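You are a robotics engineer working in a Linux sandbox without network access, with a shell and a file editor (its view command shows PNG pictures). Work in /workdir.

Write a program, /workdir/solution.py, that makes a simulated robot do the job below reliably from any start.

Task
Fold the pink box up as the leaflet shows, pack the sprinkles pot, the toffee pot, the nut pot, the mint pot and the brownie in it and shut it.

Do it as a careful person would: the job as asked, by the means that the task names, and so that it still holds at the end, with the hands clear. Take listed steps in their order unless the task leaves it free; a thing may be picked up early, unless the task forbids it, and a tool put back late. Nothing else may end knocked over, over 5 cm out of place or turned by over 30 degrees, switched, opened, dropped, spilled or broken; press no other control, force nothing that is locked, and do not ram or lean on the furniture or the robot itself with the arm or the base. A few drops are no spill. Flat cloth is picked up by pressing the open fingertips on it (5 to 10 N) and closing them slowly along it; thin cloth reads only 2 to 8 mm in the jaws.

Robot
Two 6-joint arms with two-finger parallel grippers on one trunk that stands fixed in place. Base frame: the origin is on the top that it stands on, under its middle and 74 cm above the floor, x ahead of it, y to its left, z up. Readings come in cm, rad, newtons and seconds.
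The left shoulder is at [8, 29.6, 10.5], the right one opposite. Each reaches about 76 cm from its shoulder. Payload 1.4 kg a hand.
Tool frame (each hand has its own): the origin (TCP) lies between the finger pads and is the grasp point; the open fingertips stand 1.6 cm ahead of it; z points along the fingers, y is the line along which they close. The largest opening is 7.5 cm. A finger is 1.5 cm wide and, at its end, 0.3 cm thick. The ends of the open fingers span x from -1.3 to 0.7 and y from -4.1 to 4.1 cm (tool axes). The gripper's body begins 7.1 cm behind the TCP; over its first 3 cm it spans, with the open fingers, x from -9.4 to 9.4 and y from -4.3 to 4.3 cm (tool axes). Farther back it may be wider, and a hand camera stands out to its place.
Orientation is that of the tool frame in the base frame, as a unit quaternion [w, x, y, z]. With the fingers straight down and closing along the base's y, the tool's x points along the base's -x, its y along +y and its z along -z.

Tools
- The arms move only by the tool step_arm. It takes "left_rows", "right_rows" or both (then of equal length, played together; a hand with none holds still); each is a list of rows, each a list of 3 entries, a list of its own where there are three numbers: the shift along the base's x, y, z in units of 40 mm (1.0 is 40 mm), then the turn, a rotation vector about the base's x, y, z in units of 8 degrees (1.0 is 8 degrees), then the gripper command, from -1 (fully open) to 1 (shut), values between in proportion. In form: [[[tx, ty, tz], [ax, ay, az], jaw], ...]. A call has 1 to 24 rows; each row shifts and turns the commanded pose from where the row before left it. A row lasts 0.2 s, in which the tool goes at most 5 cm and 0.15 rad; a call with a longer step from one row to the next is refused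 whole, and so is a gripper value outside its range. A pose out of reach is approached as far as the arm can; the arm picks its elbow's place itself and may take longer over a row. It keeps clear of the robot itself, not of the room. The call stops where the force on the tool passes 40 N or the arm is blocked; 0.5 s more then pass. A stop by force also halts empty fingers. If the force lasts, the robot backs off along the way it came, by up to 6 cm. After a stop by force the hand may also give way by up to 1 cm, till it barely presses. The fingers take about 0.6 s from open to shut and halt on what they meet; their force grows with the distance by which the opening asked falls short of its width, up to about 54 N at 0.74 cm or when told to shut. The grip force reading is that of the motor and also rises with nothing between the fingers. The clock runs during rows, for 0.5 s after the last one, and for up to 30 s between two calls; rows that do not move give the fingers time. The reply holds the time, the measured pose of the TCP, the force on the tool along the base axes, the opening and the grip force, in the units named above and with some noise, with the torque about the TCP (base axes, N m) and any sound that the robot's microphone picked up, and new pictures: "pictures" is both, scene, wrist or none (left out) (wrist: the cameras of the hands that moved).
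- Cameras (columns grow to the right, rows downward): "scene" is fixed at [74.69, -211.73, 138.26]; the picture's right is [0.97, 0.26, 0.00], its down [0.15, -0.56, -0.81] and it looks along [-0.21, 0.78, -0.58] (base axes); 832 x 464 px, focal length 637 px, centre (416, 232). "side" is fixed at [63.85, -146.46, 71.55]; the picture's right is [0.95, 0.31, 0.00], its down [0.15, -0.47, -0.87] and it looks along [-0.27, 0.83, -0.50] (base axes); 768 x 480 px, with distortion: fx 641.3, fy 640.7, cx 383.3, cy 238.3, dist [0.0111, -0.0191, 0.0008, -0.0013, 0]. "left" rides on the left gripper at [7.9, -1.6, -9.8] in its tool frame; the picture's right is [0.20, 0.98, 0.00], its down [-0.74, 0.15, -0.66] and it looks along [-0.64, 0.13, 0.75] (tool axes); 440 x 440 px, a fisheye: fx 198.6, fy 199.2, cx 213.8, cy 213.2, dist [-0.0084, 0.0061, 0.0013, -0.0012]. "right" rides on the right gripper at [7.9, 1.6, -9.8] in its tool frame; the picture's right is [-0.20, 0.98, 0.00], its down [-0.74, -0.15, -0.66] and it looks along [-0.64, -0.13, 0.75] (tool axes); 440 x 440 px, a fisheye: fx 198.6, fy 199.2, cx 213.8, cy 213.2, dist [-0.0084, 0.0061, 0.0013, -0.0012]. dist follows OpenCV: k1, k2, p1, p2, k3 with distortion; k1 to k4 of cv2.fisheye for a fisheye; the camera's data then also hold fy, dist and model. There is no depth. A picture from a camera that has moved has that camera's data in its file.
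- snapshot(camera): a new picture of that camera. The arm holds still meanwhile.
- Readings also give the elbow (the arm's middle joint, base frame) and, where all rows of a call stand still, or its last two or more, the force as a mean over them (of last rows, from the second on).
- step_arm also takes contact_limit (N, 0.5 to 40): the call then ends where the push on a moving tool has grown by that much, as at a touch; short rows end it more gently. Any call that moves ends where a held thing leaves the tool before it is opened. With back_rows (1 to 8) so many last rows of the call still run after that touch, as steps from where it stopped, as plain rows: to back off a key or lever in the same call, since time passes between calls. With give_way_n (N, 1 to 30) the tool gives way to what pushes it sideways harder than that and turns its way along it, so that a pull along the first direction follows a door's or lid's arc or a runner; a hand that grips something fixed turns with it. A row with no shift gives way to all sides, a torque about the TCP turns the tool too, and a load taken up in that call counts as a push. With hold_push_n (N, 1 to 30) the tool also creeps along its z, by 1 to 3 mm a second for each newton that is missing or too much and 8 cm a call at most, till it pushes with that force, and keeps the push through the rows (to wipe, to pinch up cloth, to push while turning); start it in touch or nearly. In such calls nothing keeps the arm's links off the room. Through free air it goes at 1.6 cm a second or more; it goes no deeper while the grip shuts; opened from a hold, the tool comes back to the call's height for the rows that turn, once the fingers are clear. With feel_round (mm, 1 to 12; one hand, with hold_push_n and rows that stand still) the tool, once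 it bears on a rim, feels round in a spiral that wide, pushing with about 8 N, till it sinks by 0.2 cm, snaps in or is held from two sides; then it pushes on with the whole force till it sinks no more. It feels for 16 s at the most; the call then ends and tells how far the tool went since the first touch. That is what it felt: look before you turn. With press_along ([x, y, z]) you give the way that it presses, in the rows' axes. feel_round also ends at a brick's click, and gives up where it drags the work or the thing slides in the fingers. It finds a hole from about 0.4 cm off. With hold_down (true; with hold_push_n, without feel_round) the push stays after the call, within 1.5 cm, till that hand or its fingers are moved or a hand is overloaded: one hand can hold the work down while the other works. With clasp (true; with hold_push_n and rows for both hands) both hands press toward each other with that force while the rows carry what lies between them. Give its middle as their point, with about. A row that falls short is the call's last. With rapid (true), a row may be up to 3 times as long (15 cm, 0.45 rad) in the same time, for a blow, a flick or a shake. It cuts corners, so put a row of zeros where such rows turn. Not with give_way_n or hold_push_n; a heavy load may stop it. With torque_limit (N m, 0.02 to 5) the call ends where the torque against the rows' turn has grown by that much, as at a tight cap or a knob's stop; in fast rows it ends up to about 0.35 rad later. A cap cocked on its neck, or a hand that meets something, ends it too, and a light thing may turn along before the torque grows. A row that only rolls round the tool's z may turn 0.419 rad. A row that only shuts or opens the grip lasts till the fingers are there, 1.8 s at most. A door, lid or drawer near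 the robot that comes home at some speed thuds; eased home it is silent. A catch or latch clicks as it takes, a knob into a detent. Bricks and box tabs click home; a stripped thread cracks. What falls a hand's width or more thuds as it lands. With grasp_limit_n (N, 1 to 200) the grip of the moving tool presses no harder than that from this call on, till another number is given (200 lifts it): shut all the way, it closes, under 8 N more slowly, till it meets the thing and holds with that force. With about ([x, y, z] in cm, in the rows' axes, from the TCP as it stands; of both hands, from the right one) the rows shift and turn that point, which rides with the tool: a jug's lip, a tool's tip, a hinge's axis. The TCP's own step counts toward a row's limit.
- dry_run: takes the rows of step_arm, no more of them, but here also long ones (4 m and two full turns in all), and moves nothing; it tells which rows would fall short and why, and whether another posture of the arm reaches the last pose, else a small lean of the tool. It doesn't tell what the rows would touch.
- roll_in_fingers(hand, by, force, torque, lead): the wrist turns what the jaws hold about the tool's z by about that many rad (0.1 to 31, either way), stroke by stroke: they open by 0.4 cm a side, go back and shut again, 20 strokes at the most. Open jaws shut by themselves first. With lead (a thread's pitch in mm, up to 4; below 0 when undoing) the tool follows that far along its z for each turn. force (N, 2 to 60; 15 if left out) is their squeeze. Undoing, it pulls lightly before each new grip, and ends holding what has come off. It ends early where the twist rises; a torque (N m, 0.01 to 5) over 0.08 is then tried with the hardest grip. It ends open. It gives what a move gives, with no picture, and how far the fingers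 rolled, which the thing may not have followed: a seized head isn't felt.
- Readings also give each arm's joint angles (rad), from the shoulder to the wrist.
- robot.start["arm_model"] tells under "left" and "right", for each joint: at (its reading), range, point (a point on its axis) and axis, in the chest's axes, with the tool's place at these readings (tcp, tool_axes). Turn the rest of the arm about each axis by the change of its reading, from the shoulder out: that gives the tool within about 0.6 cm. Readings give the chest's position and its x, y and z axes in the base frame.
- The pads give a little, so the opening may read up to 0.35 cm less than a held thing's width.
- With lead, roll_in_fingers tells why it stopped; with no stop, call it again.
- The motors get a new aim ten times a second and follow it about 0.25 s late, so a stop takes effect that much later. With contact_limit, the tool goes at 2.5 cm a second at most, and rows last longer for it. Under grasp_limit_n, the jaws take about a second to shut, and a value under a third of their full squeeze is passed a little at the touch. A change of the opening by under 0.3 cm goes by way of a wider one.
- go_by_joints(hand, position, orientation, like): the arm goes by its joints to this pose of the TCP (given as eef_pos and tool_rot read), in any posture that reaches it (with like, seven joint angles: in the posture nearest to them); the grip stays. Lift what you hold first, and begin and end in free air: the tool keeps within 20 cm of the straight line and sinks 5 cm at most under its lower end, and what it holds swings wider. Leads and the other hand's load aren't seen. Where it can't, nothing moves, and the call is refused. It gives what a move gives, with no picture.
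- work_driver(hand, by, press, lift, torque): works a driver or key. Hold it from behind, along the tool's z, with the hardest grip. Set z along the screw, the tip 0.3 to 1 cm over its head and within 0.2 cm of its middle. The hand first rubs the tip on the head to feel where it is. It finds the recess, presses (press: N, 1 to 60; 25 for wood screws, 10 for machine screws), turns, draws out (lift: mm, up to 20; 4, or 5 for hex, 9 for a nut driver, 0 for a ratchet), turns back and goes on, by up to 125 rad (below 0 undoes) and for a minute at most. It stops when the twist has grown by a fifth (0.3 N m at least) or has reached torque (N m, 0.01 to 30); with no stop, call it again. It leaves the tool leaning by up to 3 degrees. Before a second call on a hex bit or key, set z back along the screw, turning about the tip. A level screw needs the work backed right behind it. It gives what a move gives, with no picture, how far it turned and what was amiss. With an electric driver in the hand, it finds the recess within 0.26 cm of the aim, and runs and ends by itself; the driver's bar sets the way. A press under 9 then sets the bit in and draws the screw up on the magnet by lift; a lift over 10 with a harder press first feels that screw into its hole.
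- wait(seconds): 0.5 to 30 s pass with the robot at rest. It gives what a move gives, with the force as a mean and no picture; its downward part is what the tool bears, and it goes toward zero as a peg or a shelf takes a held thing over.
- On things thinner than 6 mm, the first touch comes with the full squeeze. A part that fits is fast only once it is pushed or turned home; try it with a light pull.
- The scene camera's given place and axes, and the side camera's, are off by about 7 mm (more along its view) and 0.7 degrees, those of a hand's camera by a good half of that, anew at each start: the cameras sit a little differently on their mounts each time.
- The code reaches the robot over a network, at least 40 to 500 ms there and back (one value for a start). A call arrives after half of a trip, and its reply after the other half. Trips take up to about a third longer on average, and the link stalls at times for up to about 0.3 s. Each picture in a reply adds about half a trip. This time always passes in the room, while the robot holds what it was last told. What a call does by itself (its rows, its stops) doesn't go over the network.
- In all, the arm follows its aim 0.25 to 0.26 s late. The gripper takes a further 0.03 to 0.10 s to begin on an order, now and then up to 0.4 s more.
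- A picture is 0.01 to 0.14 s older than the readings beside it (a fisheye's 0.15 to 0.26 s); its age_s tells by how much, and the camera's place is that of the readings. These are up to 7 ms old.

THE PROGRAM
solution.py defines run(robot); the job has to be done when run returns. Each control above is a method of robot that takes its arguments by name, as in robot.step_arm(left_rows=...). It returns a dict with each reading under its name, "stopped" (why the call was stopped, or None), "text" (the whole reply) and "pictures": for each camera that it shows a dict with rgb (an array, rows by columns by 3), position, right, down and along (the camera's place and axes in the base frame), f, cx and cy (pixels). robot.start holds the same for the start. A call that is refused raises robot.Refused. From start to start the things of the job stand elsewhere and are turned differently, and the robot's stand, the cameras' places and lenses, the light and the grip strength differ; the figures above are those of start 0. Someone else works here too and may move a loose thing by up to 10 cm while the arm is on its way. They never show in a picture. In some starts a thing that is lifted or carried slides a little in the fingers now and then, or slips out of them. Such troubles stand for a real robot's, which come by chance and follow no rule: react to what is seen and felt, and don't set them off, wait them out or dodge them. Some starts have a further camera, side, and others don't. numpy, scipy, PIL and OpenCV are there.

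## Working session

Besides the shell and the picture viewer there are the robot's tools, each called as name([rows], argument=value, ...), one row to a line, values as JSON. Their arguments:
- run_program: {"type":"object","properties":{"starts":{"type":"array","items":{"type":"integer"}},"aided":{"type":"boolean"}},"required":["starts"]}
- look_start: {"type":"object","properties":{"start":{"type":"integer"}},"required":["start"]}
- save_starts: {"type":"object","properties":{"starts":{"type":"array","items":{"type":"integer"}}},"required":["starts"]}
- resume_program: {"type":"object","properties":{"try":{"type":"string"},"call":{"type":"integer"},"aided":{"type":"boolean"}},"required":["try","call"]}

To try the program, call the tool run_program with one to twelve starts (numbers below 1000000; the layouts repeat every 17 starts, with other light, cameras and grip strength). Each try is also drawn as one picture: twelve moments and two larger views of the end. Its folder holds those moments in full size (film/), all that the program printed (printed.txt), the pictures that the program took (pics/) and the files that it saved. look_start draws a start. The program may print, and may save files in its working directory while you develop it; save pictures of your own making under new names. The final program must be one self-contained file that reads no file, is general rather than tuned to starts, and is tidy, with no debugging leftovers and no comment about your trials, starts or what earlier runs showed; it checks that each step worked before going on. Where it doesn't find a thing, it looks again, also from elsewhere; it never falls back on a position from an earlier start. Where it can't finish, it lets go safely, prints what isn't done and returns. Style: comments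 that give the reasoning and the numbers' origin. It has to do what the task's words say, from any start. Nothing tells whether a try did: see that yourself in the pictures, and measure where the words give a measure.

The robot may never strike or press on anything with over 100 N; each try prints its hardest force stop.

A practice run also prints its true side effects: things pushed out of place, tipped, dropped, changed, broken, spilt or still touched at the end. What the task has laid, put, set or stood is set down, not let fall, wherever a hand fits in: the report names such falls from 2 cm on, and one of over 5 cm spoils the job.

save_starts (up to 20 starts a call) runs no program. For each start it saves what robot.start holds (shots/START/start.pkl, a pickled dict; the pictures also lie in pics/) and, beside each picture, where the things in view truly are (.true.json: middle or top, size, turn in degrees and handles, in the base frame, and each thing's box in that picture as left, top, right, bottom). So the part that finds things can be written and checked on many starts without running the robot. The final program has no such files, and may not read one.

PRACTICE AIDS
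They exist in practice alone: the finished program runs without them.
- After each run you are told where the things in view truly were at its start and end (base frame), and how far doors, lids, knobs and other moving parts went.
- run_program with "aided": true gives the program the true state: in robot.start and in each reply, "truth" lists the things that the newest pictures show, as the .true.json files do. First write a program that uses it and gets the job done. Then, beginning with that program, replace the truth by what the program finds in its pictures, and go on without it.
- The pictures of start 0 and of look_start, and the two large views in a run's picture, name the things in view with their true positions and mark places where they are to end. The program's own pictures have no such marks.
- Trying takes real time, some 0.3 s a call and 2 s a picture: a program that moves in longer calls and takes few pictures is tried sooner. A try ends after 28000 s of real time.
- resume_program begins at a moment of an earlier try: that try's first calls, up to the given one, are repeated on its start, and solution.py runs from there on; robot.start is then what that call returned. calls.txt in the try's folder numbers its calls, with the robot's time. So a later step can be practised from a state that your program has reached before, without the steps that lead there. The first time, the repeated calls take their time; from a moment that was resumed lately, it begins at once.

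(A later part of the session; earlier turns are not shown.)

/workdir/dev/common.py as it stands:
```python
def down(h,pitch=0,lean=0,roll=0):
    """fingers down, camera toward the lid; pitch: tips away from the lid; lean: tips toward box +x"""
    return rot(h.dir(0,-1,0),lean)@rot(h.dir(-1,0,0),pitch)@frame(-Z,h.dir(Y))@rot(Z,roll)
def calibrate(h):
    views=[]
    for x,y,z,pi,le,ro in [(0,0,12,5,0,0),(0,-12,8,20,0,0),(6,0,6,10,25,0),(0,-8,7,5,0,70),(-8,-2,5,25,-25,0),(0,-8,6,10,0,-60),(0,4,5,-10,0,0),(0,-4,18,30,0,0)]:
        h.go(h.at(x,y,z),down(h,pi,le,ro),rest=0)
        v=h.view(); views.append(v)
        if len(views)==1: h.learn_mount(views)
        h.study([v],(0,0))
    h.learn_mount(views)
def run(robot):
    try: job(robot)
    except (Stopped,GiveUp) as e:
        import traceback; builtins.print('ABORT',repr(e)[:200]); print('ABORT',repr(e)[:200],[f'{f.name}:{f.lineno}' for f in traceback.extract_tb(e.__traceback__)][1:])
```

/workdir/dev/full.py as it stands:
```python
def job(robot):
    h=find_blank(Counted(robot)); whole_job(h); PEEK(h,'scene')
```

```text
              ~~~~~~^~~~~~~~~~~~~~~~~~~~~~~~~~~~~~~~~~~~~~~~~~~~~~~
TypeError: can't multiply sequence by non-int of type 'numpy.bool'

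start 64: the program crashed; ended at 1174 s after 552 calls; force stops 0; side effects: none; picture: runs/077_start64/film.png
truly, at the start (base frame, cm): pink box middle [26.5, -34.3, 0.2], turned 55.0 degrees; sprinkles pot middle [38.9, -18.6, 1.4], turned 65.0 degrees; pink box inside top [26.4, -34.2, 0.3], turned 55.0 degrees; toffee pot middle [12.1, -3.4, 1.4], turned -96.0 degrees; nut pot middle [50.3, -65.3, 1.4], turned -105.0 degrees; mint pot middle [65.8, -45.8, 1.4], turned 54.0 degrees; brownie middle [52.0, -52.4, 1.2], turned 161.0 degrees; pink box left side middle [20.2, -43.6, 0.2], turned to 0.0 degrees (shut 90.0, open 0.0); pink box left front ear middle [29.8, -50.2, 0.2], turned to -0.0 degrees (shut 90.0, open 0.0); black shaft seal middle [28.3, 15.6, 0.7], turned -43.0 degrees; pink box left back ear middle [10.6, -36.9, 0.2], turned to 0.0 degrees (shut 90.0, open 0.0); pink box front wall middle [36.2, -41.0, 0.2], turned to -0.0 degrees (shut 90.0, open 0.0); pink box wall top middle [38.6, -42.6, 0.2], turned to -0.0 degrees (shut 90.0, open 0.0); pink box back wall middle [16.9, -27.7, 0.2], turned to -0.0 degrees (shut 90.0, open 0.0); pink box inner wall middle [40.9, -44.3, 0.2], turned to 0.0 degrees (shut 90.0, open 0.0); pink box left lid wing middle [1.6, -29.5, 0.2], turned to 0.0 degrees (shut 90.0, open 0.0)
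truly, at the end (base frame, cm): pink box middle [49.5, -65.1, 0.2], turned 45.0 degrees; sprinkles pot middle [56.3, -40.9, 1.4], turned 32.0 degrees; pink box inside top [49.4, -65.0, 0.3], turned 45.0 degrees; toffee pot middle [20.7, 6.5, 1.4], turned 121.0 degrees; nut pot middle [55.4, -65.1, 1.7], turned -81.0 degrees; mint pot middle [65.8, -45.8, 1.4], turned 54.0 degrees; brownie middle [48.4, -64.9, 1.5], turned 178.0 degrees; pink box wall top middle [55.7, -71.4, 5.3], turned to 79.4 degrees (shut 90.0, open 0.0); pink box right front ear middle [59.8, -67.3, 2.8], turned to 89.6 degrees (shut 90.0, open 0.0); pink box inner wall middle [55.4, -71.1, 2.9], turned to 99.7 degrees (shut 90.0, open 0.0); pink box right side middle [55.7, -59.0, 2.7], turned to 89.0 degrees (shut 90.0, open 0.0); pink box front wall middle [55.9, -71.6, 2.7], turned to 89.5 degrees (shut 90.0, open 0.0); pink box left front ear middle [51.6, -75.4, 2.8], turned to 89.7 degrees (shut 90.0, open 0.0); pink box right back ear middle [47.4, -54.6, 2.8], turned to 87.1 degrees (shut 90.0, open 0.0); pink box left side middle [43.3, -71.2, 2.7], turned to 88.6 degrees (shut 90.0, open 0.0); pink box left back ear middle [39.2, -63.0, 2.8], turned to 92.8 degrees (shut 90.0, open 0.0)
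truly, parts that move: pink box left side turns from 90 (shut) to 0 (open) degrees: 0 at the start, -0.1 to 137.7 on the way, 88.6 at the end; pink box left front ear turns from 90 (shut) to 0 (open) degrees: -0 at the start, -8.5 to 172 on the way, 89.7 at the end; pink box left back ear turns from 90 (shut) to 0 (open) degrees: 0 at the start, -7.3 to 172 on the way, 92.8 at the end; pink box front wall turns from 90 (shut) to 0 (open) degrees: -0 at the start, -0 to 90.7 on the way, 89.5 at the end; pink box wall top turns from 90 (shut) to 0 (open) degrees: -0 at the start, -0 to 90.4 on the way, 79.4 at the end; pink box back wall turns from 90 (shut) to 0 (open) degrees: -0 at the start, -2.3 to 57.4 on the way, 12.6 at the end; pink box inner wall turns from 90 (shut) to 0 (open) degrees: 0 at the start, 0 to 108.5 on the way, 99.7 at the end; pink box left lid wing turns from 90 (shut) to 0 (open) degrees: 0 at the start, 0 to 164.8 on the way, 89.2 at the end
Traceback (most recent call last):
  File "solution.py", line 1892, in run
    try: job(robot)
         ~~~^^^^^^^
  File "solution.py", line 1896, in job
    h=find_blank(Counted(robot)); whole_job(h); PEEK(h,'scene')
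                                  ~~~~~~~~~^^^
  File "solution.py", line 1775, in whole_job
    fill(h, things)
    ~~~~^^^^^^^^^^^
  File "solution.py", line 1753, in fill
    pack(h, things, served); SAVE('packed', h, h.other, things=[])
    ~~~~^^^^^^^^^^^^^^^^^^^
  File "solution.py", line 1571, in pack
    if not attempt(h, move_thing, thing, things, lambda: (h.at(*seat, 0), turn), failures, 9.5): break
           ~~~~~~~^^^^^^^^^^^^^^^^^^^^^^^^^^^^^^^^^^^^^^^^^^^^^^^^^^^^^^^^^^^^^^^^^^^^^^^^^^^^^
  File "solution.py", line 1644, in attempt
    step(h, *more, **options)
    ~~~~^^^^^^^^^^^^^^^^^^^^^
  File "solution.py", line 1477, in move_thing
    if thing.p is not goal or not held or not refind(h, thing, things): raise Stopped(f'a {thing.kind} has not got to its place')
                                              ~~~~~~^^^^^^^^^^^^^^^^^^
  File "solution.py", line 1433, in refind
    strays += [new] * (new.kind == thing.kind and new.score > 0.85)
              ~~~~~~^~~~~~~~~~~~~~~~~~~~~~~~~~~~~~~~~~~~~~~~~~~~~~~
TypeError: can't multiply sequence by non-int of type 'numpy.bool'
```

```bash
cd /workdir; for n in 48 49 50 51 53 54 55 57 58 61 64; do echo "== $n"; grep -E "FAILED|ABORT|SEARCHED|DONE|stock " runs/077_start$n/log.txt | cut -c1-200; grep -E "  fit .*flap=[0-9]+~" runs/077_start$n/log.txt | sed -E 's/.* (flap=[0-9]+)~.*T:.*(flap=[0-9]+).*/\1 T\2/' | tr '\n' ';'; echo; grep refind runs/077_start$n/log.txt | tail -1 | cut -c1-260; done
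```

```text
== 48
FAILED roll was stopped: stopped in row 1 (right hand): the force on the tool passed its limit at 40 N (the readings are from after the stop); the commanded pose is now the measured one
ABORT GiveUp('the front wall cannot be rolled over') ['job:1896', 'whole_job:1773', 'front_wall:1724']

   refind pot(72.8,12.0,-11|0.94) [pot(66.4,11.6,-12|0.96), pot(72.0,11.9,-12|0.96), brownie(71.3,20.9,169|0.96), pot(79.8,8.3,-12|0.94)]
== 49
flap=67 Tflap=63;flap=82 Tflap=77;flap=87 Tflap=82;
   refind brownie(72.0,21.4,73|0.97) [pot(67.0,19.3,-12|0.96), pot(74.4,12.0,-12|0.94), brownie(78.8,21.4,74|0.93), pot(69.6,10.6,-12|0.91)]
== 50
FAILED roll was stopped: stopped in row 1 (right hand): the force on the tool passed its limit at 45 N (the readings are from after the stop); the commanded pose is now the measured one
ABORT GiveUp('the front wall cannot be rolled over') ['job:1896', 'whole_job:1773', 'front_wall:1724']

   refind pot(69.2,24.0,-343|0.97) [pot(68.9,23.6,-12|0.96), pot(68.7,17.1,-12|0.95), brownie(73.5,12.8,100|0.83)]
== 51
FAILED move_thing was stopped: the jaws have missed a pot
   stock [('pot', array([ 4.18, -3.52]), np.float32(0.98)), ('pot', array([-4.26, -4.17]), np.float32(0.98)), ('pot', array([4.22, 4.97]), np.float32(0.98)), ('pot', array([-4.39,  4.86]), np.float32(
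   stock [('pot', array([-4.28, -4.07]), np.float32(0.98)), ('pot', array([-4.49,  4.97]), np.float32(0.98)), ('pot', array([4.16, 5.13]), np.float32(0.98)), ('pot', array([ 4.15, -3.33]), np.float32(
DONE
flap=68 Tflap=63;flap=82 Tflap=77;flap=89 Tflap=84;
   refind pot(75.7,-15.0,273|0.96) [pot(75.5,-6.3,-12|0.96), pot(85.0,-14.5,-12|0.96), pot(75.9,-14.9,-12|0.95), brownie(84.7,-7.1,161|0.92), pot(78.8,-10.6,-12|0.80)]
== 53

   refind pot(74.0,12.0,322|0.98) [brownie(71.1,4.3,122|0.96), pot(73.6,11.7,-12|0.96), pot(67.1,11.9,-12|0.95), pot(84.1,3.4,-12|0.94), pot(65.6,5.0,-12|0.73)]
== 54
FAILED move_thing was stopped: a brownie has not got to its place
flap=68 Tflap=64;flap=84 Tflap=79;
   refind brownie(68.7,18.2,6|0.82) [pot(68.2,10.5,-12|0.96), pot(76.5,14.7,-12|0.96), pot(68.6,18.7,-12|0.95), brownie(69.7,32.1,119|0.76)]
== 55
flap=68 Tflap=64;flap=87 Tflap=81;
   refind pot(75.3,-6.0,288|0.91) [brownie(79.7,-10.3,92|0.96), pot(75.0,-6.2,-12|0.95), pot(84.1,-5.8,-12|0.95), pot(84.0,-13.8,-12|0.92), pot(83.4,1.8,-12|0.72)]
== 57
flap=68 Tflap=64;flap=80 Tflap=75;flap=89 Tflap=84;
   refind pot(84.1,-13.6,-93|0.83) [brownie(79.6,-10.1,91|0.96), pot(84.2,-13.7,-12|0.96), pot(83.9,-5.7,-12|0.96), pot(75.6,-12.1,-12|0.77)]
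== 58
flap=67 Tflap=64;flap=85 Tflap=80;
   refind pot(72.4,13.8,-12|0.96) [pot(67.3,18.7,-12|0.96), pot(68.6,10.2,-12|0.96), pot(72.4,14.1,-12|0.95)]
== 61
FAILED move_thing was stopped: a pot has not got to its place
   stock [('brownie', array([0.45, 1.24]), np.float32(0.95))]
FAILED move_thing was stopped: a pot has not got to its place
   stock [('brownie', array([0.34, 1.34]), np.float32(0.96))]
flap=66 Tflap=63;flap=78 Tflap=74;flap=87 Tflap=82;
   refind pot(84.3,-9.0,-368|0.89) [pot(85.0,-8.5,-12|0.96), brownie(79.4,-13.3,3|0.95), pot(86.8,-23.3,-12|0.80)]
== 64
flap=68 Tflap=64;flap=80 Tflap=74;flap=85 Tflap=80;
   refind pot(83.8,-6.2,4|0.94) [pot(84.6,-5.9,-12|0.96), brownie(79.6,-11.0,1|0.96), pot(76.9,-7.3,-12|0.76)]
```

```bash
cd /workdir && for n in 48 50; do echo "=== $n"; sed -n '/saved roll/,$p' runs/077_start$n/log.txt | grep -v -E "!! other|tips" | sed -E 's/ earB[LR]=[0-9]+//g; s/t=[0-9]+ //' | cut -c1-170 | tail -62; done
```

```text
=== 48
#299r step:1315       box[ -0.33 -13.29  10.04] err[ 0.1  -0.45 -0.22] r[-1.1 -0.1  1.1] F[-0. -4. -1.] o=4.1/4.10 g=0.0  
      follow [-0.12 -0.25  0.  ] 0.5
#300r step:1315       box[ -0.34 -11.91  10.45] err[ 0.09 -0.39 -0.11] r[-0.8 -0.3  1.1] F[ 1. -3.  2.] o=4.12/4.10 g=0.0  
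      follow [-0.11 -0.24  0.  ] 0.5
      bend 1
#301    peek BOX[23.0,-24.8,0.2] 45 tilt0 earFL=94 earFR=91 froninner=5 sideR=92 top=6
#302r step:1315       box[ -0.32 -10.67  10.63] err[ 0.09 -0.46  0.02] r[-1.1 -0.6  1.1] F[-0. -4.  2.] o=4.1/4.10 g=0.1  
      follow [-0.11 -0.23  0.  ] 0.5
      bend 18
#303    peek BOX[23.0,-24.8,0.2] 45 tilt0 earFL=94 earFR=91 froninner=7 sideR=92 top=8
#304r step:1315       box[-0.32 -9.76 10.49] err[ 0.09 -0.73  0.11] r[-1.7 -0.3  1.4] F[-1. -4.  4.] o=4.07/4.10 g=0.1  
      follow [-0.1  -0.24  0.  ] 0.6
      bend 30
#305    peek BOX[23.0,-24.8,0.2] 45 tilt0 earFL=95 earFR=91 froninner=13 sideL=70 sideR=92 top=15
#306r step:1315       box[-0.35 -8.83 10.07] err[ 0.06 -0.81  0.05] r[-2.3 -0.3  1.2] F[-1. -3.  4.] o=4.07/4.10 g=0.0  
      follow [-0.1  -0.24  0.  ] 0.6
      bend 44
#307    peek BOX[23.0,-24.8,0.2] 45 tilt0 earFL=99 earFR=91 froninner=13 sideL=70 sideR=92 top=28
#308r step:1315       box[-0.29 -8.58  9.56] err[ 0.09 -0.81  0.08] r[-1.8 -0.5  1. ] F[-1. -4.  2.] o=5.17/5.20 g=0.0  
      follow [-0.09 -0.23  0.  ] 0.6
      bend 55
#309    peek BOX[23.0,-24.8,0.2] 45 tilt0 earFL=104 earFR=91 froninner=13 sideL=71 sideR=92 top=41
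#310r step:1315       box[-0.29 -8.02  8.96] err[ 0.13 -0.76  0.14] r[-1.8 -0.4  1. ] F[-0. -4.  3.] o=5.17/5.20 g=0.0  
      follow [-0.09 -0.23  0.  ] 0.6
      bend 65
#311    peek BOX[23.0,-24.8,0.2] 45 tilt0 earFL=110 earFR=91 froninner=13 sideL=72 sideR=92 top=52
#312r step:1315       box[-0.27 -7.69  8.17] err[ 0.18 -0.71  0.17] r[-1.8 -0.1  1. ] F[-1. -4.  6.] o=5.17/5.20 g=0.1  
      follow [-0.1  -0.23  0.  ] 0.6
      bend 76
#313    peek BOX[23.0,-24.8,0.1] 45 tilt0 earFL=118 earFR=91 froninner=13 sideL=77 sideR=92 top=63
#314r step:1315       box[-0.31 -7.55  7.37] err[ 0.2  -0.78  0.35] r[-2.1 -0.3  0.5] F[-1. -3.  8.] o=5.17/5.20 g=0.1  
      follow [-0.1  -0.23  0.  ] 0.6
      bend 86
#315    peek BOX[23.0,-24.8,0.1] 45 tilt0 earFL=125 earFR=91 froninner=22 sideL=83 sideR=92 top=66
#316r roll_front:1329 box[-0.39 -7.87  8.24] err[ 0.12 -0.46  0.01] r[-1.7  0.  -0.1] F[-0.  1. -0.] o=5.18/5.20 g=0.0  
#317r roll_front:1329 box[-0.35 -7.55  6.97] err[ 0.16 -0.79  0.44] r[-1.8 -0.6  0.4] F[-3. -4. 15.] o=5.15/5.20 g=0.0  
#318r roll_front:1329 box[-0.38 -7.87  8.28] err[ 0.13 -0.45  0.05] r[-1.6 -0.  -0.1] F[-1.  1.  0.] o=5.15/5.20 g=0.0  
#319r roll_front:1329 box[-0.34 -7.49  6.92] err[ 0.16 -0.74  0.39] r[-1.9 -0.7  0.3] F[-2. -4. 14.] o=5.18/5.20 g=0.2  
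#320r roll_front:1329 box[-0.4  -7.84  8.26] err[ 0.11 -0.42  0.03] r[-1.6 -0.1 -0.2] F[-1.  1.  1.] o=5.19/5.20 g=0.1  
#321r roll_front:1329 box[-0.3  -7.45  6.91] err[ 0.21 -0.69  0.38] r[-1.8 -0.5  0.6] F[-3. -5. 12.] o=5.15/5.20 g=0.0  
      bend 92
#322    peek BOX[23.0,-24.8,0.1] 45 tilt0 earFL=115 earFR=91 froninner=30 sideL=87 sideR=92 top=65
#323r step:1315       box[-0.31 -7.55  6.18] err[ 0.22 -0.63  0.52] r[-1.8 -0.7 -0. ] F[-2. -3. 14.] o=5.13/5.20 g=0.0  
      follow [-0.09 -0.25  0.  ] 0.7
      bend 101
#324    peek BOX[23.0,-24.8,0.1] 45 tilt0 earFL=114 earFR=91 froninner=41 sideL=92 sideR=92 top=66
#325l roll_front:1331 box[-8.19  3.43  4.26] err[ 0.01 -0.43  0.76] r[-1.4 -0.2 -0.4] F[-4.  5.  5.] o=0.23/0.00 g=52.3  
#326l roll_front:1331 box[-8.29  3.72  3.8 ] err[-0.08 -0.16  0.31] r[-0.7  0.  -0.2] F[-2.  3. -0.] o=2.52/2.50 g=0.2  
#327    peek BOX[23.0,-24.8,0.2] 45 tilt0 earFL=112 earFR=91 froninner=42 sideL=92 sideR=92 top=66
#328r roll_front:1333 box[-0.32 -7.18  5.83] err[ 0.22 -0.58  0.55] r[-1.5 -1.   0.4] F[-4. -3. 18.] o=4.45/4.48 g=0.1  
#329    peek BOX[23.1,-24.8,0.2] 45 tilt0 earFL=111 earFR=102 froninner=51 sideL=92 sideR=91 top=60
#330r roll_front:1333 box[-0.43 -7.07  5.24] err[ 0.11 -0.19  0.76] r[-0.7 -0.4  0.2] F[-4. -1. 28.] o=4.05/4.03 g=0.1  
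#331    peek BOX[23.1,-24.8,0.2] 45 tilt0 earFL=108 earFR=106 froninner=68 sideL=92 sideR=91 top=50
#332r roll_front:1333 box[-0.32 -7.5   4.46] err[0. 0. 0.] r[0. 0. 0.] F[-1. -0. -0.] o=3.46/3.41 g=2.5 stopped in row 1 (right hand): the force on the tool passed its li
FAILED roll was stopped: stopped in row 1 (right hand): the force on the tool passed its limit at 40 N (the readings are from after the stop); the commanded pose is now t
#333    peek BOX[23.0,-24.8,0.2] 45 tilt0 earFL=93 earFR=93 froninner=76 sideL=87 sideR=87 top=63
#334l get_clear:1635  box[-8.46  3.82  3.76] err[-0.16  0.07 -0.03] r[ 0.1  0.1 -0.2] F[ 1. -3.  0.] o=3.83/3.82 g=0.1  
#335l get_clear:1637  box[-8.17  4.78 13.85] err[ 0.09 -0.5   0.48] r[-1.3 -0.6  0.2] F[-3.  4. -2.] o=3.83/3.82 g=0.0  
#336r get_clear:1635  box[-0.34 -7.42  4.62] err[-0.03  0.09  0.15] r[ 0.  -0.1 -0.1] F[ 2. -0.  2.] o=4.79/4.76 g=0.1  
#337r get_clear:1637  box[-1.31 -7.65 14.43] err[ 0.14 -0.23  0.03] r[-0.7 -0.2 -0.3] F[-1.  1. -1.] o=4.79/4.76 g=0.1  
#338l get_clear:1638  box[-16.63  28.09  18.34] err[-0.23 -0.18  0.4 ] r[-0.5 -0.2 -0.9] F[ 1. -1.  1.] o=7.51/7.50 g=0.0  
ABORT GiveUp('the front wall cannot be rolled over') ['job:1896', 'whole_job:1773', 'front_wall:1724']
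=== 50
      follow [-0.08 -0.38  0.  ] 1.0
#350    peek BOX[24.4,-25.0,0.2] 46 tilt0 earFL=94 earFR=93 froninner=6 sideR=92 top=7
#351r step:1315       box[ -0.52 -13.15  10.1 ] err[-0.09 -0.54 -0.45] r[-0.9  0.1  0.7] F[ 1. -3.  1.] o=4.11/4.10 g=0.0  
      follow [-0.06 -0.37  0.  ] 1.0
#352r step:1315       box[ -0.37 -11.67  10.48] err[-0.12 -0.26 -0.29] r[-0.1 -0.1  0.7] F[-1. -4.  0.] o=4.11/4.10 g=0.0  
      follow [-0.04 -0.37  0.  ] 1.1
      bend 6
#353    peek BOX[24.4,-25.0,0.2] 46 tilt0 earFL=94 earFR=93 froninner=6 sideR=92 top=6
#354r step:1315       box[ -0.26 -10.31  10.56] err[-0.04 -0.28 -0.23] r[-0.2 -0.4  0.9] F[-0. -3.  3.] o=4.11/4.10 g=0.0  
      follow [-0.04 -0.37  0.  ] 1.1
      bend 24
#355    peek BOX[24.4,-25.0,0.1] 46 tilt0 earFL=94 earFR=93 froninner=7 sideR=92 top=9
#356r step:1315       box[-0.14 -9.51 10.34] err[ 0.16 -0.66 -0.18] r[-1.3 -0.1  1.1] F[-1. -4.  4.] o=4.09/4.10 g=0.1  
      follow [-0.04 -0.35  0.  ] 1.1
      bend 34
#357    peek BOX[24.4,-25.0,0.1] 46 tilt0 earFL=95 earFR=93 froninner=13 sideL=70 sideR=92 top=16
#358r step:1315       box[-0.21 -8.88 10.04] err[ 0.29 -1.02 -0.12] r[-2.  -0.8  0.8] F[ 0. -5.  4.] o=4.09/4.10 g=0.0  
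      follow [-0.04 -0.35  0.  ] 1.1
      bend 43
#359    peek BOX[24.4,-25.0,0.1] 46 tilt0 earFL=99 earFR=93 froninner=13 sideL=70 sideR=92 top=26
#360r step:1315       box[-0.19 -8.47  9.54] err[ 0.44 -0.92 -0.12] r[-1.8 -1.4  0.6] F[ 0. -4.  3.] o=5.17/5.20 g=0.0  
      follow [-0.04 -0.36  0.  ] 1.0
      bend 56
#361    peek BOX[24.4,-25.0,0.1] 46 tilt0 earFL=104 earFR=93 froninner=13 sideL=70 sideR=92 top=39
#362r step:1315       box[-0.17 -7.9   8.91] err[ 0.61 -0.81 -0.03] r[-1.5 -1.7  0.9] F[ 1. -4.  4.] o=5.17/5.20 g=0.0  
      follow [-0.04 -0.36  0.  ] 1.0
      bend 67
#363    peek BOX[24.4,-25.0,0.1] 46 tilt0 earFL=111 earFR=93 froninner=13 sideL=72 sideR=92 top=51
#364r step:1315       box[-0.23 -7.58  8.13] err[ 0.72 -0.71  0.08] r[-1.4 -2.2  0.5] F[ 1. -4.  7.] o=5.17/5.20 g=0.0  
      follow [-0.04 -0.36  0.  ] 1.0
      bend 77
#365    peek BOX[24.4,-25.0,0.1] 46 tilt0 earFL=120 earFR=93 froninner=13 sideL=76 sideR=92 top=63
#366r step:1315       box[-0.25 -7.45  7.32] err[ 0.82 -0.71  0.28] r[-1.4 -2.4  0.2] F[ 0. -3. 10.] o=5.17/5.20 g=0.1  
      follow [-0.04 -0.36  0.  ] 1.0
      bend 87
#367    peek BOX[24.4,-25.0,0.1] 46 tilt0 earFL=128 earFR=93 froninner=23 sideL=83 sideR=92 top=65
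#368r roll_front:1329 box[-0.55 -7.78  8.18] err[ 0.51 -0.39 -0.13] r[-0.6 -1.4 -0.6] F[1. 1. 1.] o=5.16/5.20 g=0.1  
#369r roll_front:1329 box[-0.46 -7.39  7.01] err[ 0.6  -0.67  0.4 ] r[-1.3 -1.9  0.2] F[-2. -4. 17.] o=5.18/5.20 g=0.0  
#370r roll_front:1329 box[-0.6  -7.74  8.14] err[ 0.46 -0.35 -0.17] r[-0.7 -1.1 -0.5] F[1. 2. 0.] o=5.22/5.20 g=0.1  
#371r roll_front:1329 box[-0.55 -7.38  6.93] err[ 0.52 -0.66  0.32] r[-1.1 -1.7  0.2] F[-2. -5. 16.] o=5.17/5.20 g=0.0  
#372r roll_front:1329 box[-0.7  -7.73  8.2 ] err[ 0.36 -0.34 -0.12] r[-0.6 -1.  -0.7] F[ 0.  1. -0.] o=5.18/5.20 g=0.2  
#373r roll_front:1329 box[-0.65 -7.3   6.86] err[ 0.42 -0.57  0.25] r[-1.3 -1.3  0.2] F[-1. -3. 14.] o=5.18/5.20 g=0.2  
      bend 93
#374    peek BOX[24.4,-25.1,0.1] 46 tilt0 earFL=117 earFR=93 froninner=31 sideL=87 sideR=92 top=65
#375r step:1315       box[-0.65 -7.38  6.22] err[ 0.1  -0.34  0.5 ] r[-1.1 -0.2 -0.2] F[-2. -2. 21.] o=5.18/5.20 g=0.0  
      follow [-0.05 -0.38  0.  ] 1.2
      bend 100
#376    peek BOX[24.4,-25.1,0.1] 46 tilt0 earFL=117 earFR=93 froninner=40 sideL=92 sideR=92 top=65
#377l roll_front:1331 box[-8.34  3.43  4.18] err[-0.01 -0.4   0.68] r[-1.  -0.3 -0.3] F[-5.  8.  4.] o=0.25/0.00 g=53.5  
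#378l roll_front:1331 box[-8.4   3.54  3.8 ] err[-0.06 -0.31  0.31] r[-0.6 -0.1 -0.3] F[-0. -0.  1.] o=2.45/2.50 g=0.0  
#379    peek BOX[24.4,-25.1,0.2] 46 tilt0 earFL=115 earFR=95 froninner=44 sideL=92 sideR=92 top=63
#380r roll_front:1333 box[-0.7  -6.84  5.76] err[-0.26  0.03  0.47] r[-0.1  0.3 -0.3] F[-7. -2. 26.] o=4.46/4.48 g=0.0  
#381    peek BOX[24.4,-25.0,0.2] 46 tilt0 earFL=114 earFR=107 froninner=53 sideL=92 sideR=92 top=57
#382r roll_front:1333 box[-0.63 -6.93  5.93] err[0. 0. 0.] r[0. 0. 0.] F[-3.  1. 19.] o=4.07/4.03 g=0.1 stopped in row 1 (right hand): the force on the tool passed its li
FAILED roll was stopped: stopped in row 1 (right hand): the force on the tool passed its limit at 45 N (the readings are from after the stop); the commanded pose is now t
#383    peek BOX[24.4,-25.0,0.2] 46 tilt0 earFL=111 earFR=110 froninner=65 sideL=92 sideR=92 top=50
#384l get_clear:1635  box[-8.57  3.39  3.96] err[-0.17 -0.16  0.17] r[-0.3 -0.1 -0.3] F[-1.  3. -2.] o=3.77/3.75 g=0.0  
#385l get_clear:1637  box[-8.19  4.19 14.09] err[ 0.16 -0.68  0.53] r[-2.  -1.1  0.3] F[-2.  4. -2.] o=3.77/3.75 g=0.0  
#386r get_clear:1635  box[-0.56 -6.83  5.66] err[ 0.08  0.09 -0.26] r[ 0.5 -0.   0.1] F[-2.  2.  4.] o=5.38/5.37 g=0.1  
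#387r get_clear:1637  box[-1.63 -6.92 14.96] err[ 0.05 -0.06 -0.48] r[ 0.2 -0.  -0.4] F[ 0.  2. -2.] o=5.38/5.37 g=0.0  
#388l get_clear:1638  box[-16.45  28.61  18.11] err[-0.13 -0.26  0.16] r[-0.1  0.2 -1.2] F[ 1. -2.  2.] o=7.52/7.50 g=0.0  
ABORT GiveUp('the front wall cannot be rolled over') ['job:1896', 'whole_job:1773', 'front_wall:1724']
```

```bash
cd /workdir && wc -l src/*.py dev/hooks.py dev/common.py dev/full.py && cat src/35_pick.py
```

```text
   152 src/00_head.py
   329 src/10_vision.py
   330 src/20_hand.py
    49 src/25_find.py
    18 src/26_start.py
    92 src/27_things.py
   390 src/30_fold.py
   137 src/35_pick.py
   130 src/40_lid.py
   150 src/50_job.py
   102 dev/hooks.py
    15 dev/common.py
     2 dev/full.py
  1896 total

# ---------------------------------------------------------------- moving the things
KIT = {'pot': 4, 'brownie': 1}
# Radius, bearing, height and tilt of the views that cover the table.
SURVEY = ((42, -40, 14, 28), (44, -20, 14, 30), (36, -2, 14, 26), (27, 30, 14, 20), (31, 70, 14, 24))
SQUEEZE = {'pot': 12, 'brownie': 8}


def aside(p):
    """Whether this place is in one of the two patches, left and right of the leaflet, that the box never sweeps."""
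    s, n = p @ table(1, 0), p @ table(0, 1)
    return s < 17 and n > 17.5 or s > 65.5 and n > 11 or s > 77.5 and n > 5.5


def survey(h, views=()):
    """All five things, and the views that show them. If one is missing, the hand looks from other places too."""
    views = list(views)
    for aside_by, higher in ((0, 0), (-11, 3), (9, 6)):
        views += [overhead(h, r, b + aside_by, z + higher, tilt) for r, b, z, tilt in SURVEY]
        if h.leaflet[2] > 25: find_leaflet(h, views)
        things = spot(h, views, (35, -30), 56, KIT); print('   survey', things)
        if len(things) == 5: return things, views
    raise GiveUp('not all five things are to be seen')


def jaws(camera, pitch):
    """Fingers down and the camera toward this bearing; then the tips swung away from it."""
    return rot(np.cross(Z, heading(camera)), pitch) @ frame(-Z, heading(camera))


def holding(h, thing, R):
    """The TCP's place when the pads, 1.1 cm from their tips, lie just under the thing's top."""
    return thing.p + Z * (floor_at(h, thing.p) + HEIGHT[thing.kind] - 0.65) - 0.5 * R[:, 2]


def off_thing(P, thing):
    """How far points are from a thing, beside it or over it."""
    d = (P - thing.p) @ rot(Z, thing.turn)
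    beside = np.hypot(d[:, 0], d[:, 1]) if thing.kind == 'pot' else np.abs(d[:, :2]).max(1)
    return np.maximum(beside - SIZE[thing.kind] / 2, d[:, 2] - HEIGHT[thing.kind] - CARD)


# The hand from below, every 1.5 cm or so: the fingers' roots, the body with its rail, the camera and its stalk.
UNDERSIDE = np.array([(x, y, -7.1) for x in np.linspace(-9.4, 2, 8) for y in np.linspace(-4.3, 4.3, 7)]
                     + [(x, y, -9) for x in np.linspace(3, 10, 6) for y in (-1, 0.5, 2, 4)]
                     + [(x, y, z) for z in (-4.5, -6) for x in (0.65 * z - 1.7, 0.3 * z, 1.3) for y in (-5, -3, 3, 5)])


def best_jaws(h, thing, pitch, gap, obstacles, liked=0):
    """The way to stand the jaws round a thing that leaves the most room (1: enough), and that room."""
    home = bearing(SHOULDER - thing.p)
    rolls = range(-100, 101, 10) if thing.kind == 'pot' else wrap(thing.turn - home, 90) + np.array([-90, 0, 90])
    points = np.vstack([FINGERS + np.sign(FINGERS * Y) * gap / 2, UNDERSIDE])
    def room(roll):
        R = jaws(home + roll, pitch); p = holding(h, thing, R); P = p + points @ R.T
        free = min([h.off_leaflet(P).min() / 2, (p + BODY @ R.T)[:, 2].min()] + [off(P).min() for off in obstacles]
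                   + [min(h.off_other(q, Q) / 3, h.off_leaflet(q + SKIN @ Q.T).min() / 1.2) for q, Q in ((p, R), hover(p, R, 8))])
        # With the elbow nearly straight, the wrist's friction swings the tips by a centimetre.
        stretched = max(0, FOREARM_BEND + 0.65 - joints(p + 2 * Z, R)[0][2])
        # The last centimetre of room is worth less than the first.
        free = np.interp(free, (-9, 0, 0.7, 1.6), (-9, 0, 0.75, 1))
        return min(free, margin(p, R) / 0.1, margin(p + 3 * Z, R) / 0.1) - stretched - (0.003 if liked else 0.0007) * abs(roll - liked) - 0.003 * abs(pitch - 15), R
    return max(map(room, rolls), key=lambda r: r[0])


def refind(h, thing, things):
    """Look at a thing from close by; someone may have moved it. Returns whether it is in the picture."""
    found = spot(h, [h.view()], thing.p, 13, KIT); print('   refind', thing, found); seen = False; strays = []
    for new in found:
        # What stands where a known thing stood is that thing, whatever it looks like from here.
        known = min(things, key=new.apart)
        if new.apart(known) > 2.5:
            strays += [new] * (new.kind == thing.kind and new.score > 0.85)
        elif new.kind == known.kind:
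            known.p, known.turn, seen = new.p, new.turn, seen or known is thing
    if strays and not seen:
        new = min(strays, key=thing.apart); thing.p, thing.turn = new.p, new.turn
    return seen or bool(strays)


def floor_at(h, p):
    c, B = h.box(); return CARD if np.abs(B.T @ (p - c)).max() < 9 else 0.0


def move_thing(h, thing, things, choose, failures, over=5.5):
    """Pick a thing up and set it down at the place (and turn, or None) that choose gives; after a failure, with the jaws turned otherwise."""
    obstacles = [lambda P, o=o: off_thing(P, o) for o in things if o is not thing] + [h.off_card()]
    # The robot keeps the hand about 6 cm from the axis of its mast.
    obstacles.append(lambda P: np.hypot(P[:, 0], P[:, 1]) - 6)
    def plan(pitches):
        goal, turn = choose(); there = Thing('pot' if turn is None else thing.kind, goal, turn or 0.0)
        ways = [(best_jaws(h, thing, pitch, wide, obstacles, (0, 0, 60, -60)[failures % 4]), best_jaws(h, there, pitch, SIZE[thing.kind] + 1, obstacles), pitch)
                for pitch in pitches]
        (a, R), (b, Q), pitch = max(ways, key=lambda w: min(w[0][0], w[1][0]) + w[0][0] + w[1][0]); print('   room', round(a, 2), round(b, 2), pitch)
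        return R, Q, goal, pitch
    for _ in range(4):
        wide, was = SIZE[thing.kind] + (1.7 if floor_at(h, thing.p) else 2.2), thing.p
        R, _, _, pitch = plan(range(0, 55, 5)); h.travel(*hover(holding(h, thing, R), R, 7.5), 7.5, over=over, grasp_limit_n=200)
        if not refind(h, thing, things): raise Stopped(f'a {thing.kind} is not where it was')
        if np.linalg.norm(thing.p - was) < 1.5: break
    R, Q, goal, _ = plan((pitch - 5, pitch, pitch + 5)); p = holding(h, thing, R)
    # Stretched out, the arm stops up to 0.6 cm short of what its camera has shown.
    p = p + outward(p) * np.interp(radius(p), (40, 55), (0, 0.6))
    h.go(*hover(p, R, 6.5 if floor_at(h, thing.p) else 4.4), wide)
    if not h.descend(p, R, (2.8, 1.8, 0.9, 0), wide): raise Stopped(f'the jaws do not get down round a {thing.kind}')
    h.grip(SQUEEZE[thing.kind])
    if abs(h.opening - SIZE[thing.kind]) > 0.9: raise Stopped(f'the jaws have missed a {thing.kind}')
    high = (h.pose()[0] - p)[2]
    # Where something has got under it, it goes back to where it stood.
    for place, Q in ((goal, Q), (thing.p, R)):
        thing.p, thing.turn, R = place, thing.turn + bearing(Q[:, 0]) - bearing(R[:, 0]), Q; p = holding(h, thing, Q) + high * Z
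        h.travel(*hover(p, Q, over), over=over, clear=5)
        if h.descend(p, Q, (over - 2.2, 2.2, 0.9, 0)): break
    held = abs(h.opening - SIZE[thing.kind]) < 0.9
    h.go(None, None, SIZE[thing.kind] + 1, rest=1, grasp_limit_n=200, trimmed=True)
    h.move([(*hover(p, Q, over - 2), None), (*hover(p, Q, 8), 7.5)], speed=2, trimmed=True)
    if thing.p is not goal or not held or not refind(h, thing, things): raise Stopped(f'a {thing.kind} has not got to its place')


def park(h):
    """Clear the table where the box is going to be worked."""
    things, views = survey(h)
    spots = [table(s, n) for s in np.arange(2, 86, 1.2) for n in np.arange(6, 26, 1.2)]
    spots = [p for p in spots if radius(p) < 62 and all(aside(p + table(*d)) for d in ((0.8, -0.8), (-0.8, -0.8))) and h.off_leaflet(p) > 5.5]
    spots = [p for p in spots if min(h.off_other(*hover(p, upright(p, 15), z)) for z in (1, 8)) > 3 and bare(h, views, p, things)]; print('   spots', len(spots))
    def nearest_spot():
        # The open jaws need 1.8 cm between two things, and more at the brownie's corners.
        def crowded(p): return max([0] + [(6.4 if o.kind == thing.kind else 7.4) - np.linalg.norm(p - o.p) for o in things if o is not thing])
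        if not spots or min(map(crowded, spots)) > 1: raise GiveUp('there is no room to set the things aside')
        return min(spots, key=lambda p: radius(p) + 0.4 * np.linalg.norm(p - thing.p) + 40 * crowded(p)), None
    failures, done = 0, []
    while failures < 6:
        todo = sorted((t for t in things if not aside(t.p) and t not in done), key=lambda t: radius(t.p))
        if not todo: return things
        thing = todo[0]; done.append(thing)
        if not attempt(h, move_thing, thing, things, nearest_spot, failures): things, failures = survey(h)[0], failures + 1
    raise GiveUp('the things cannot be set aside')
```

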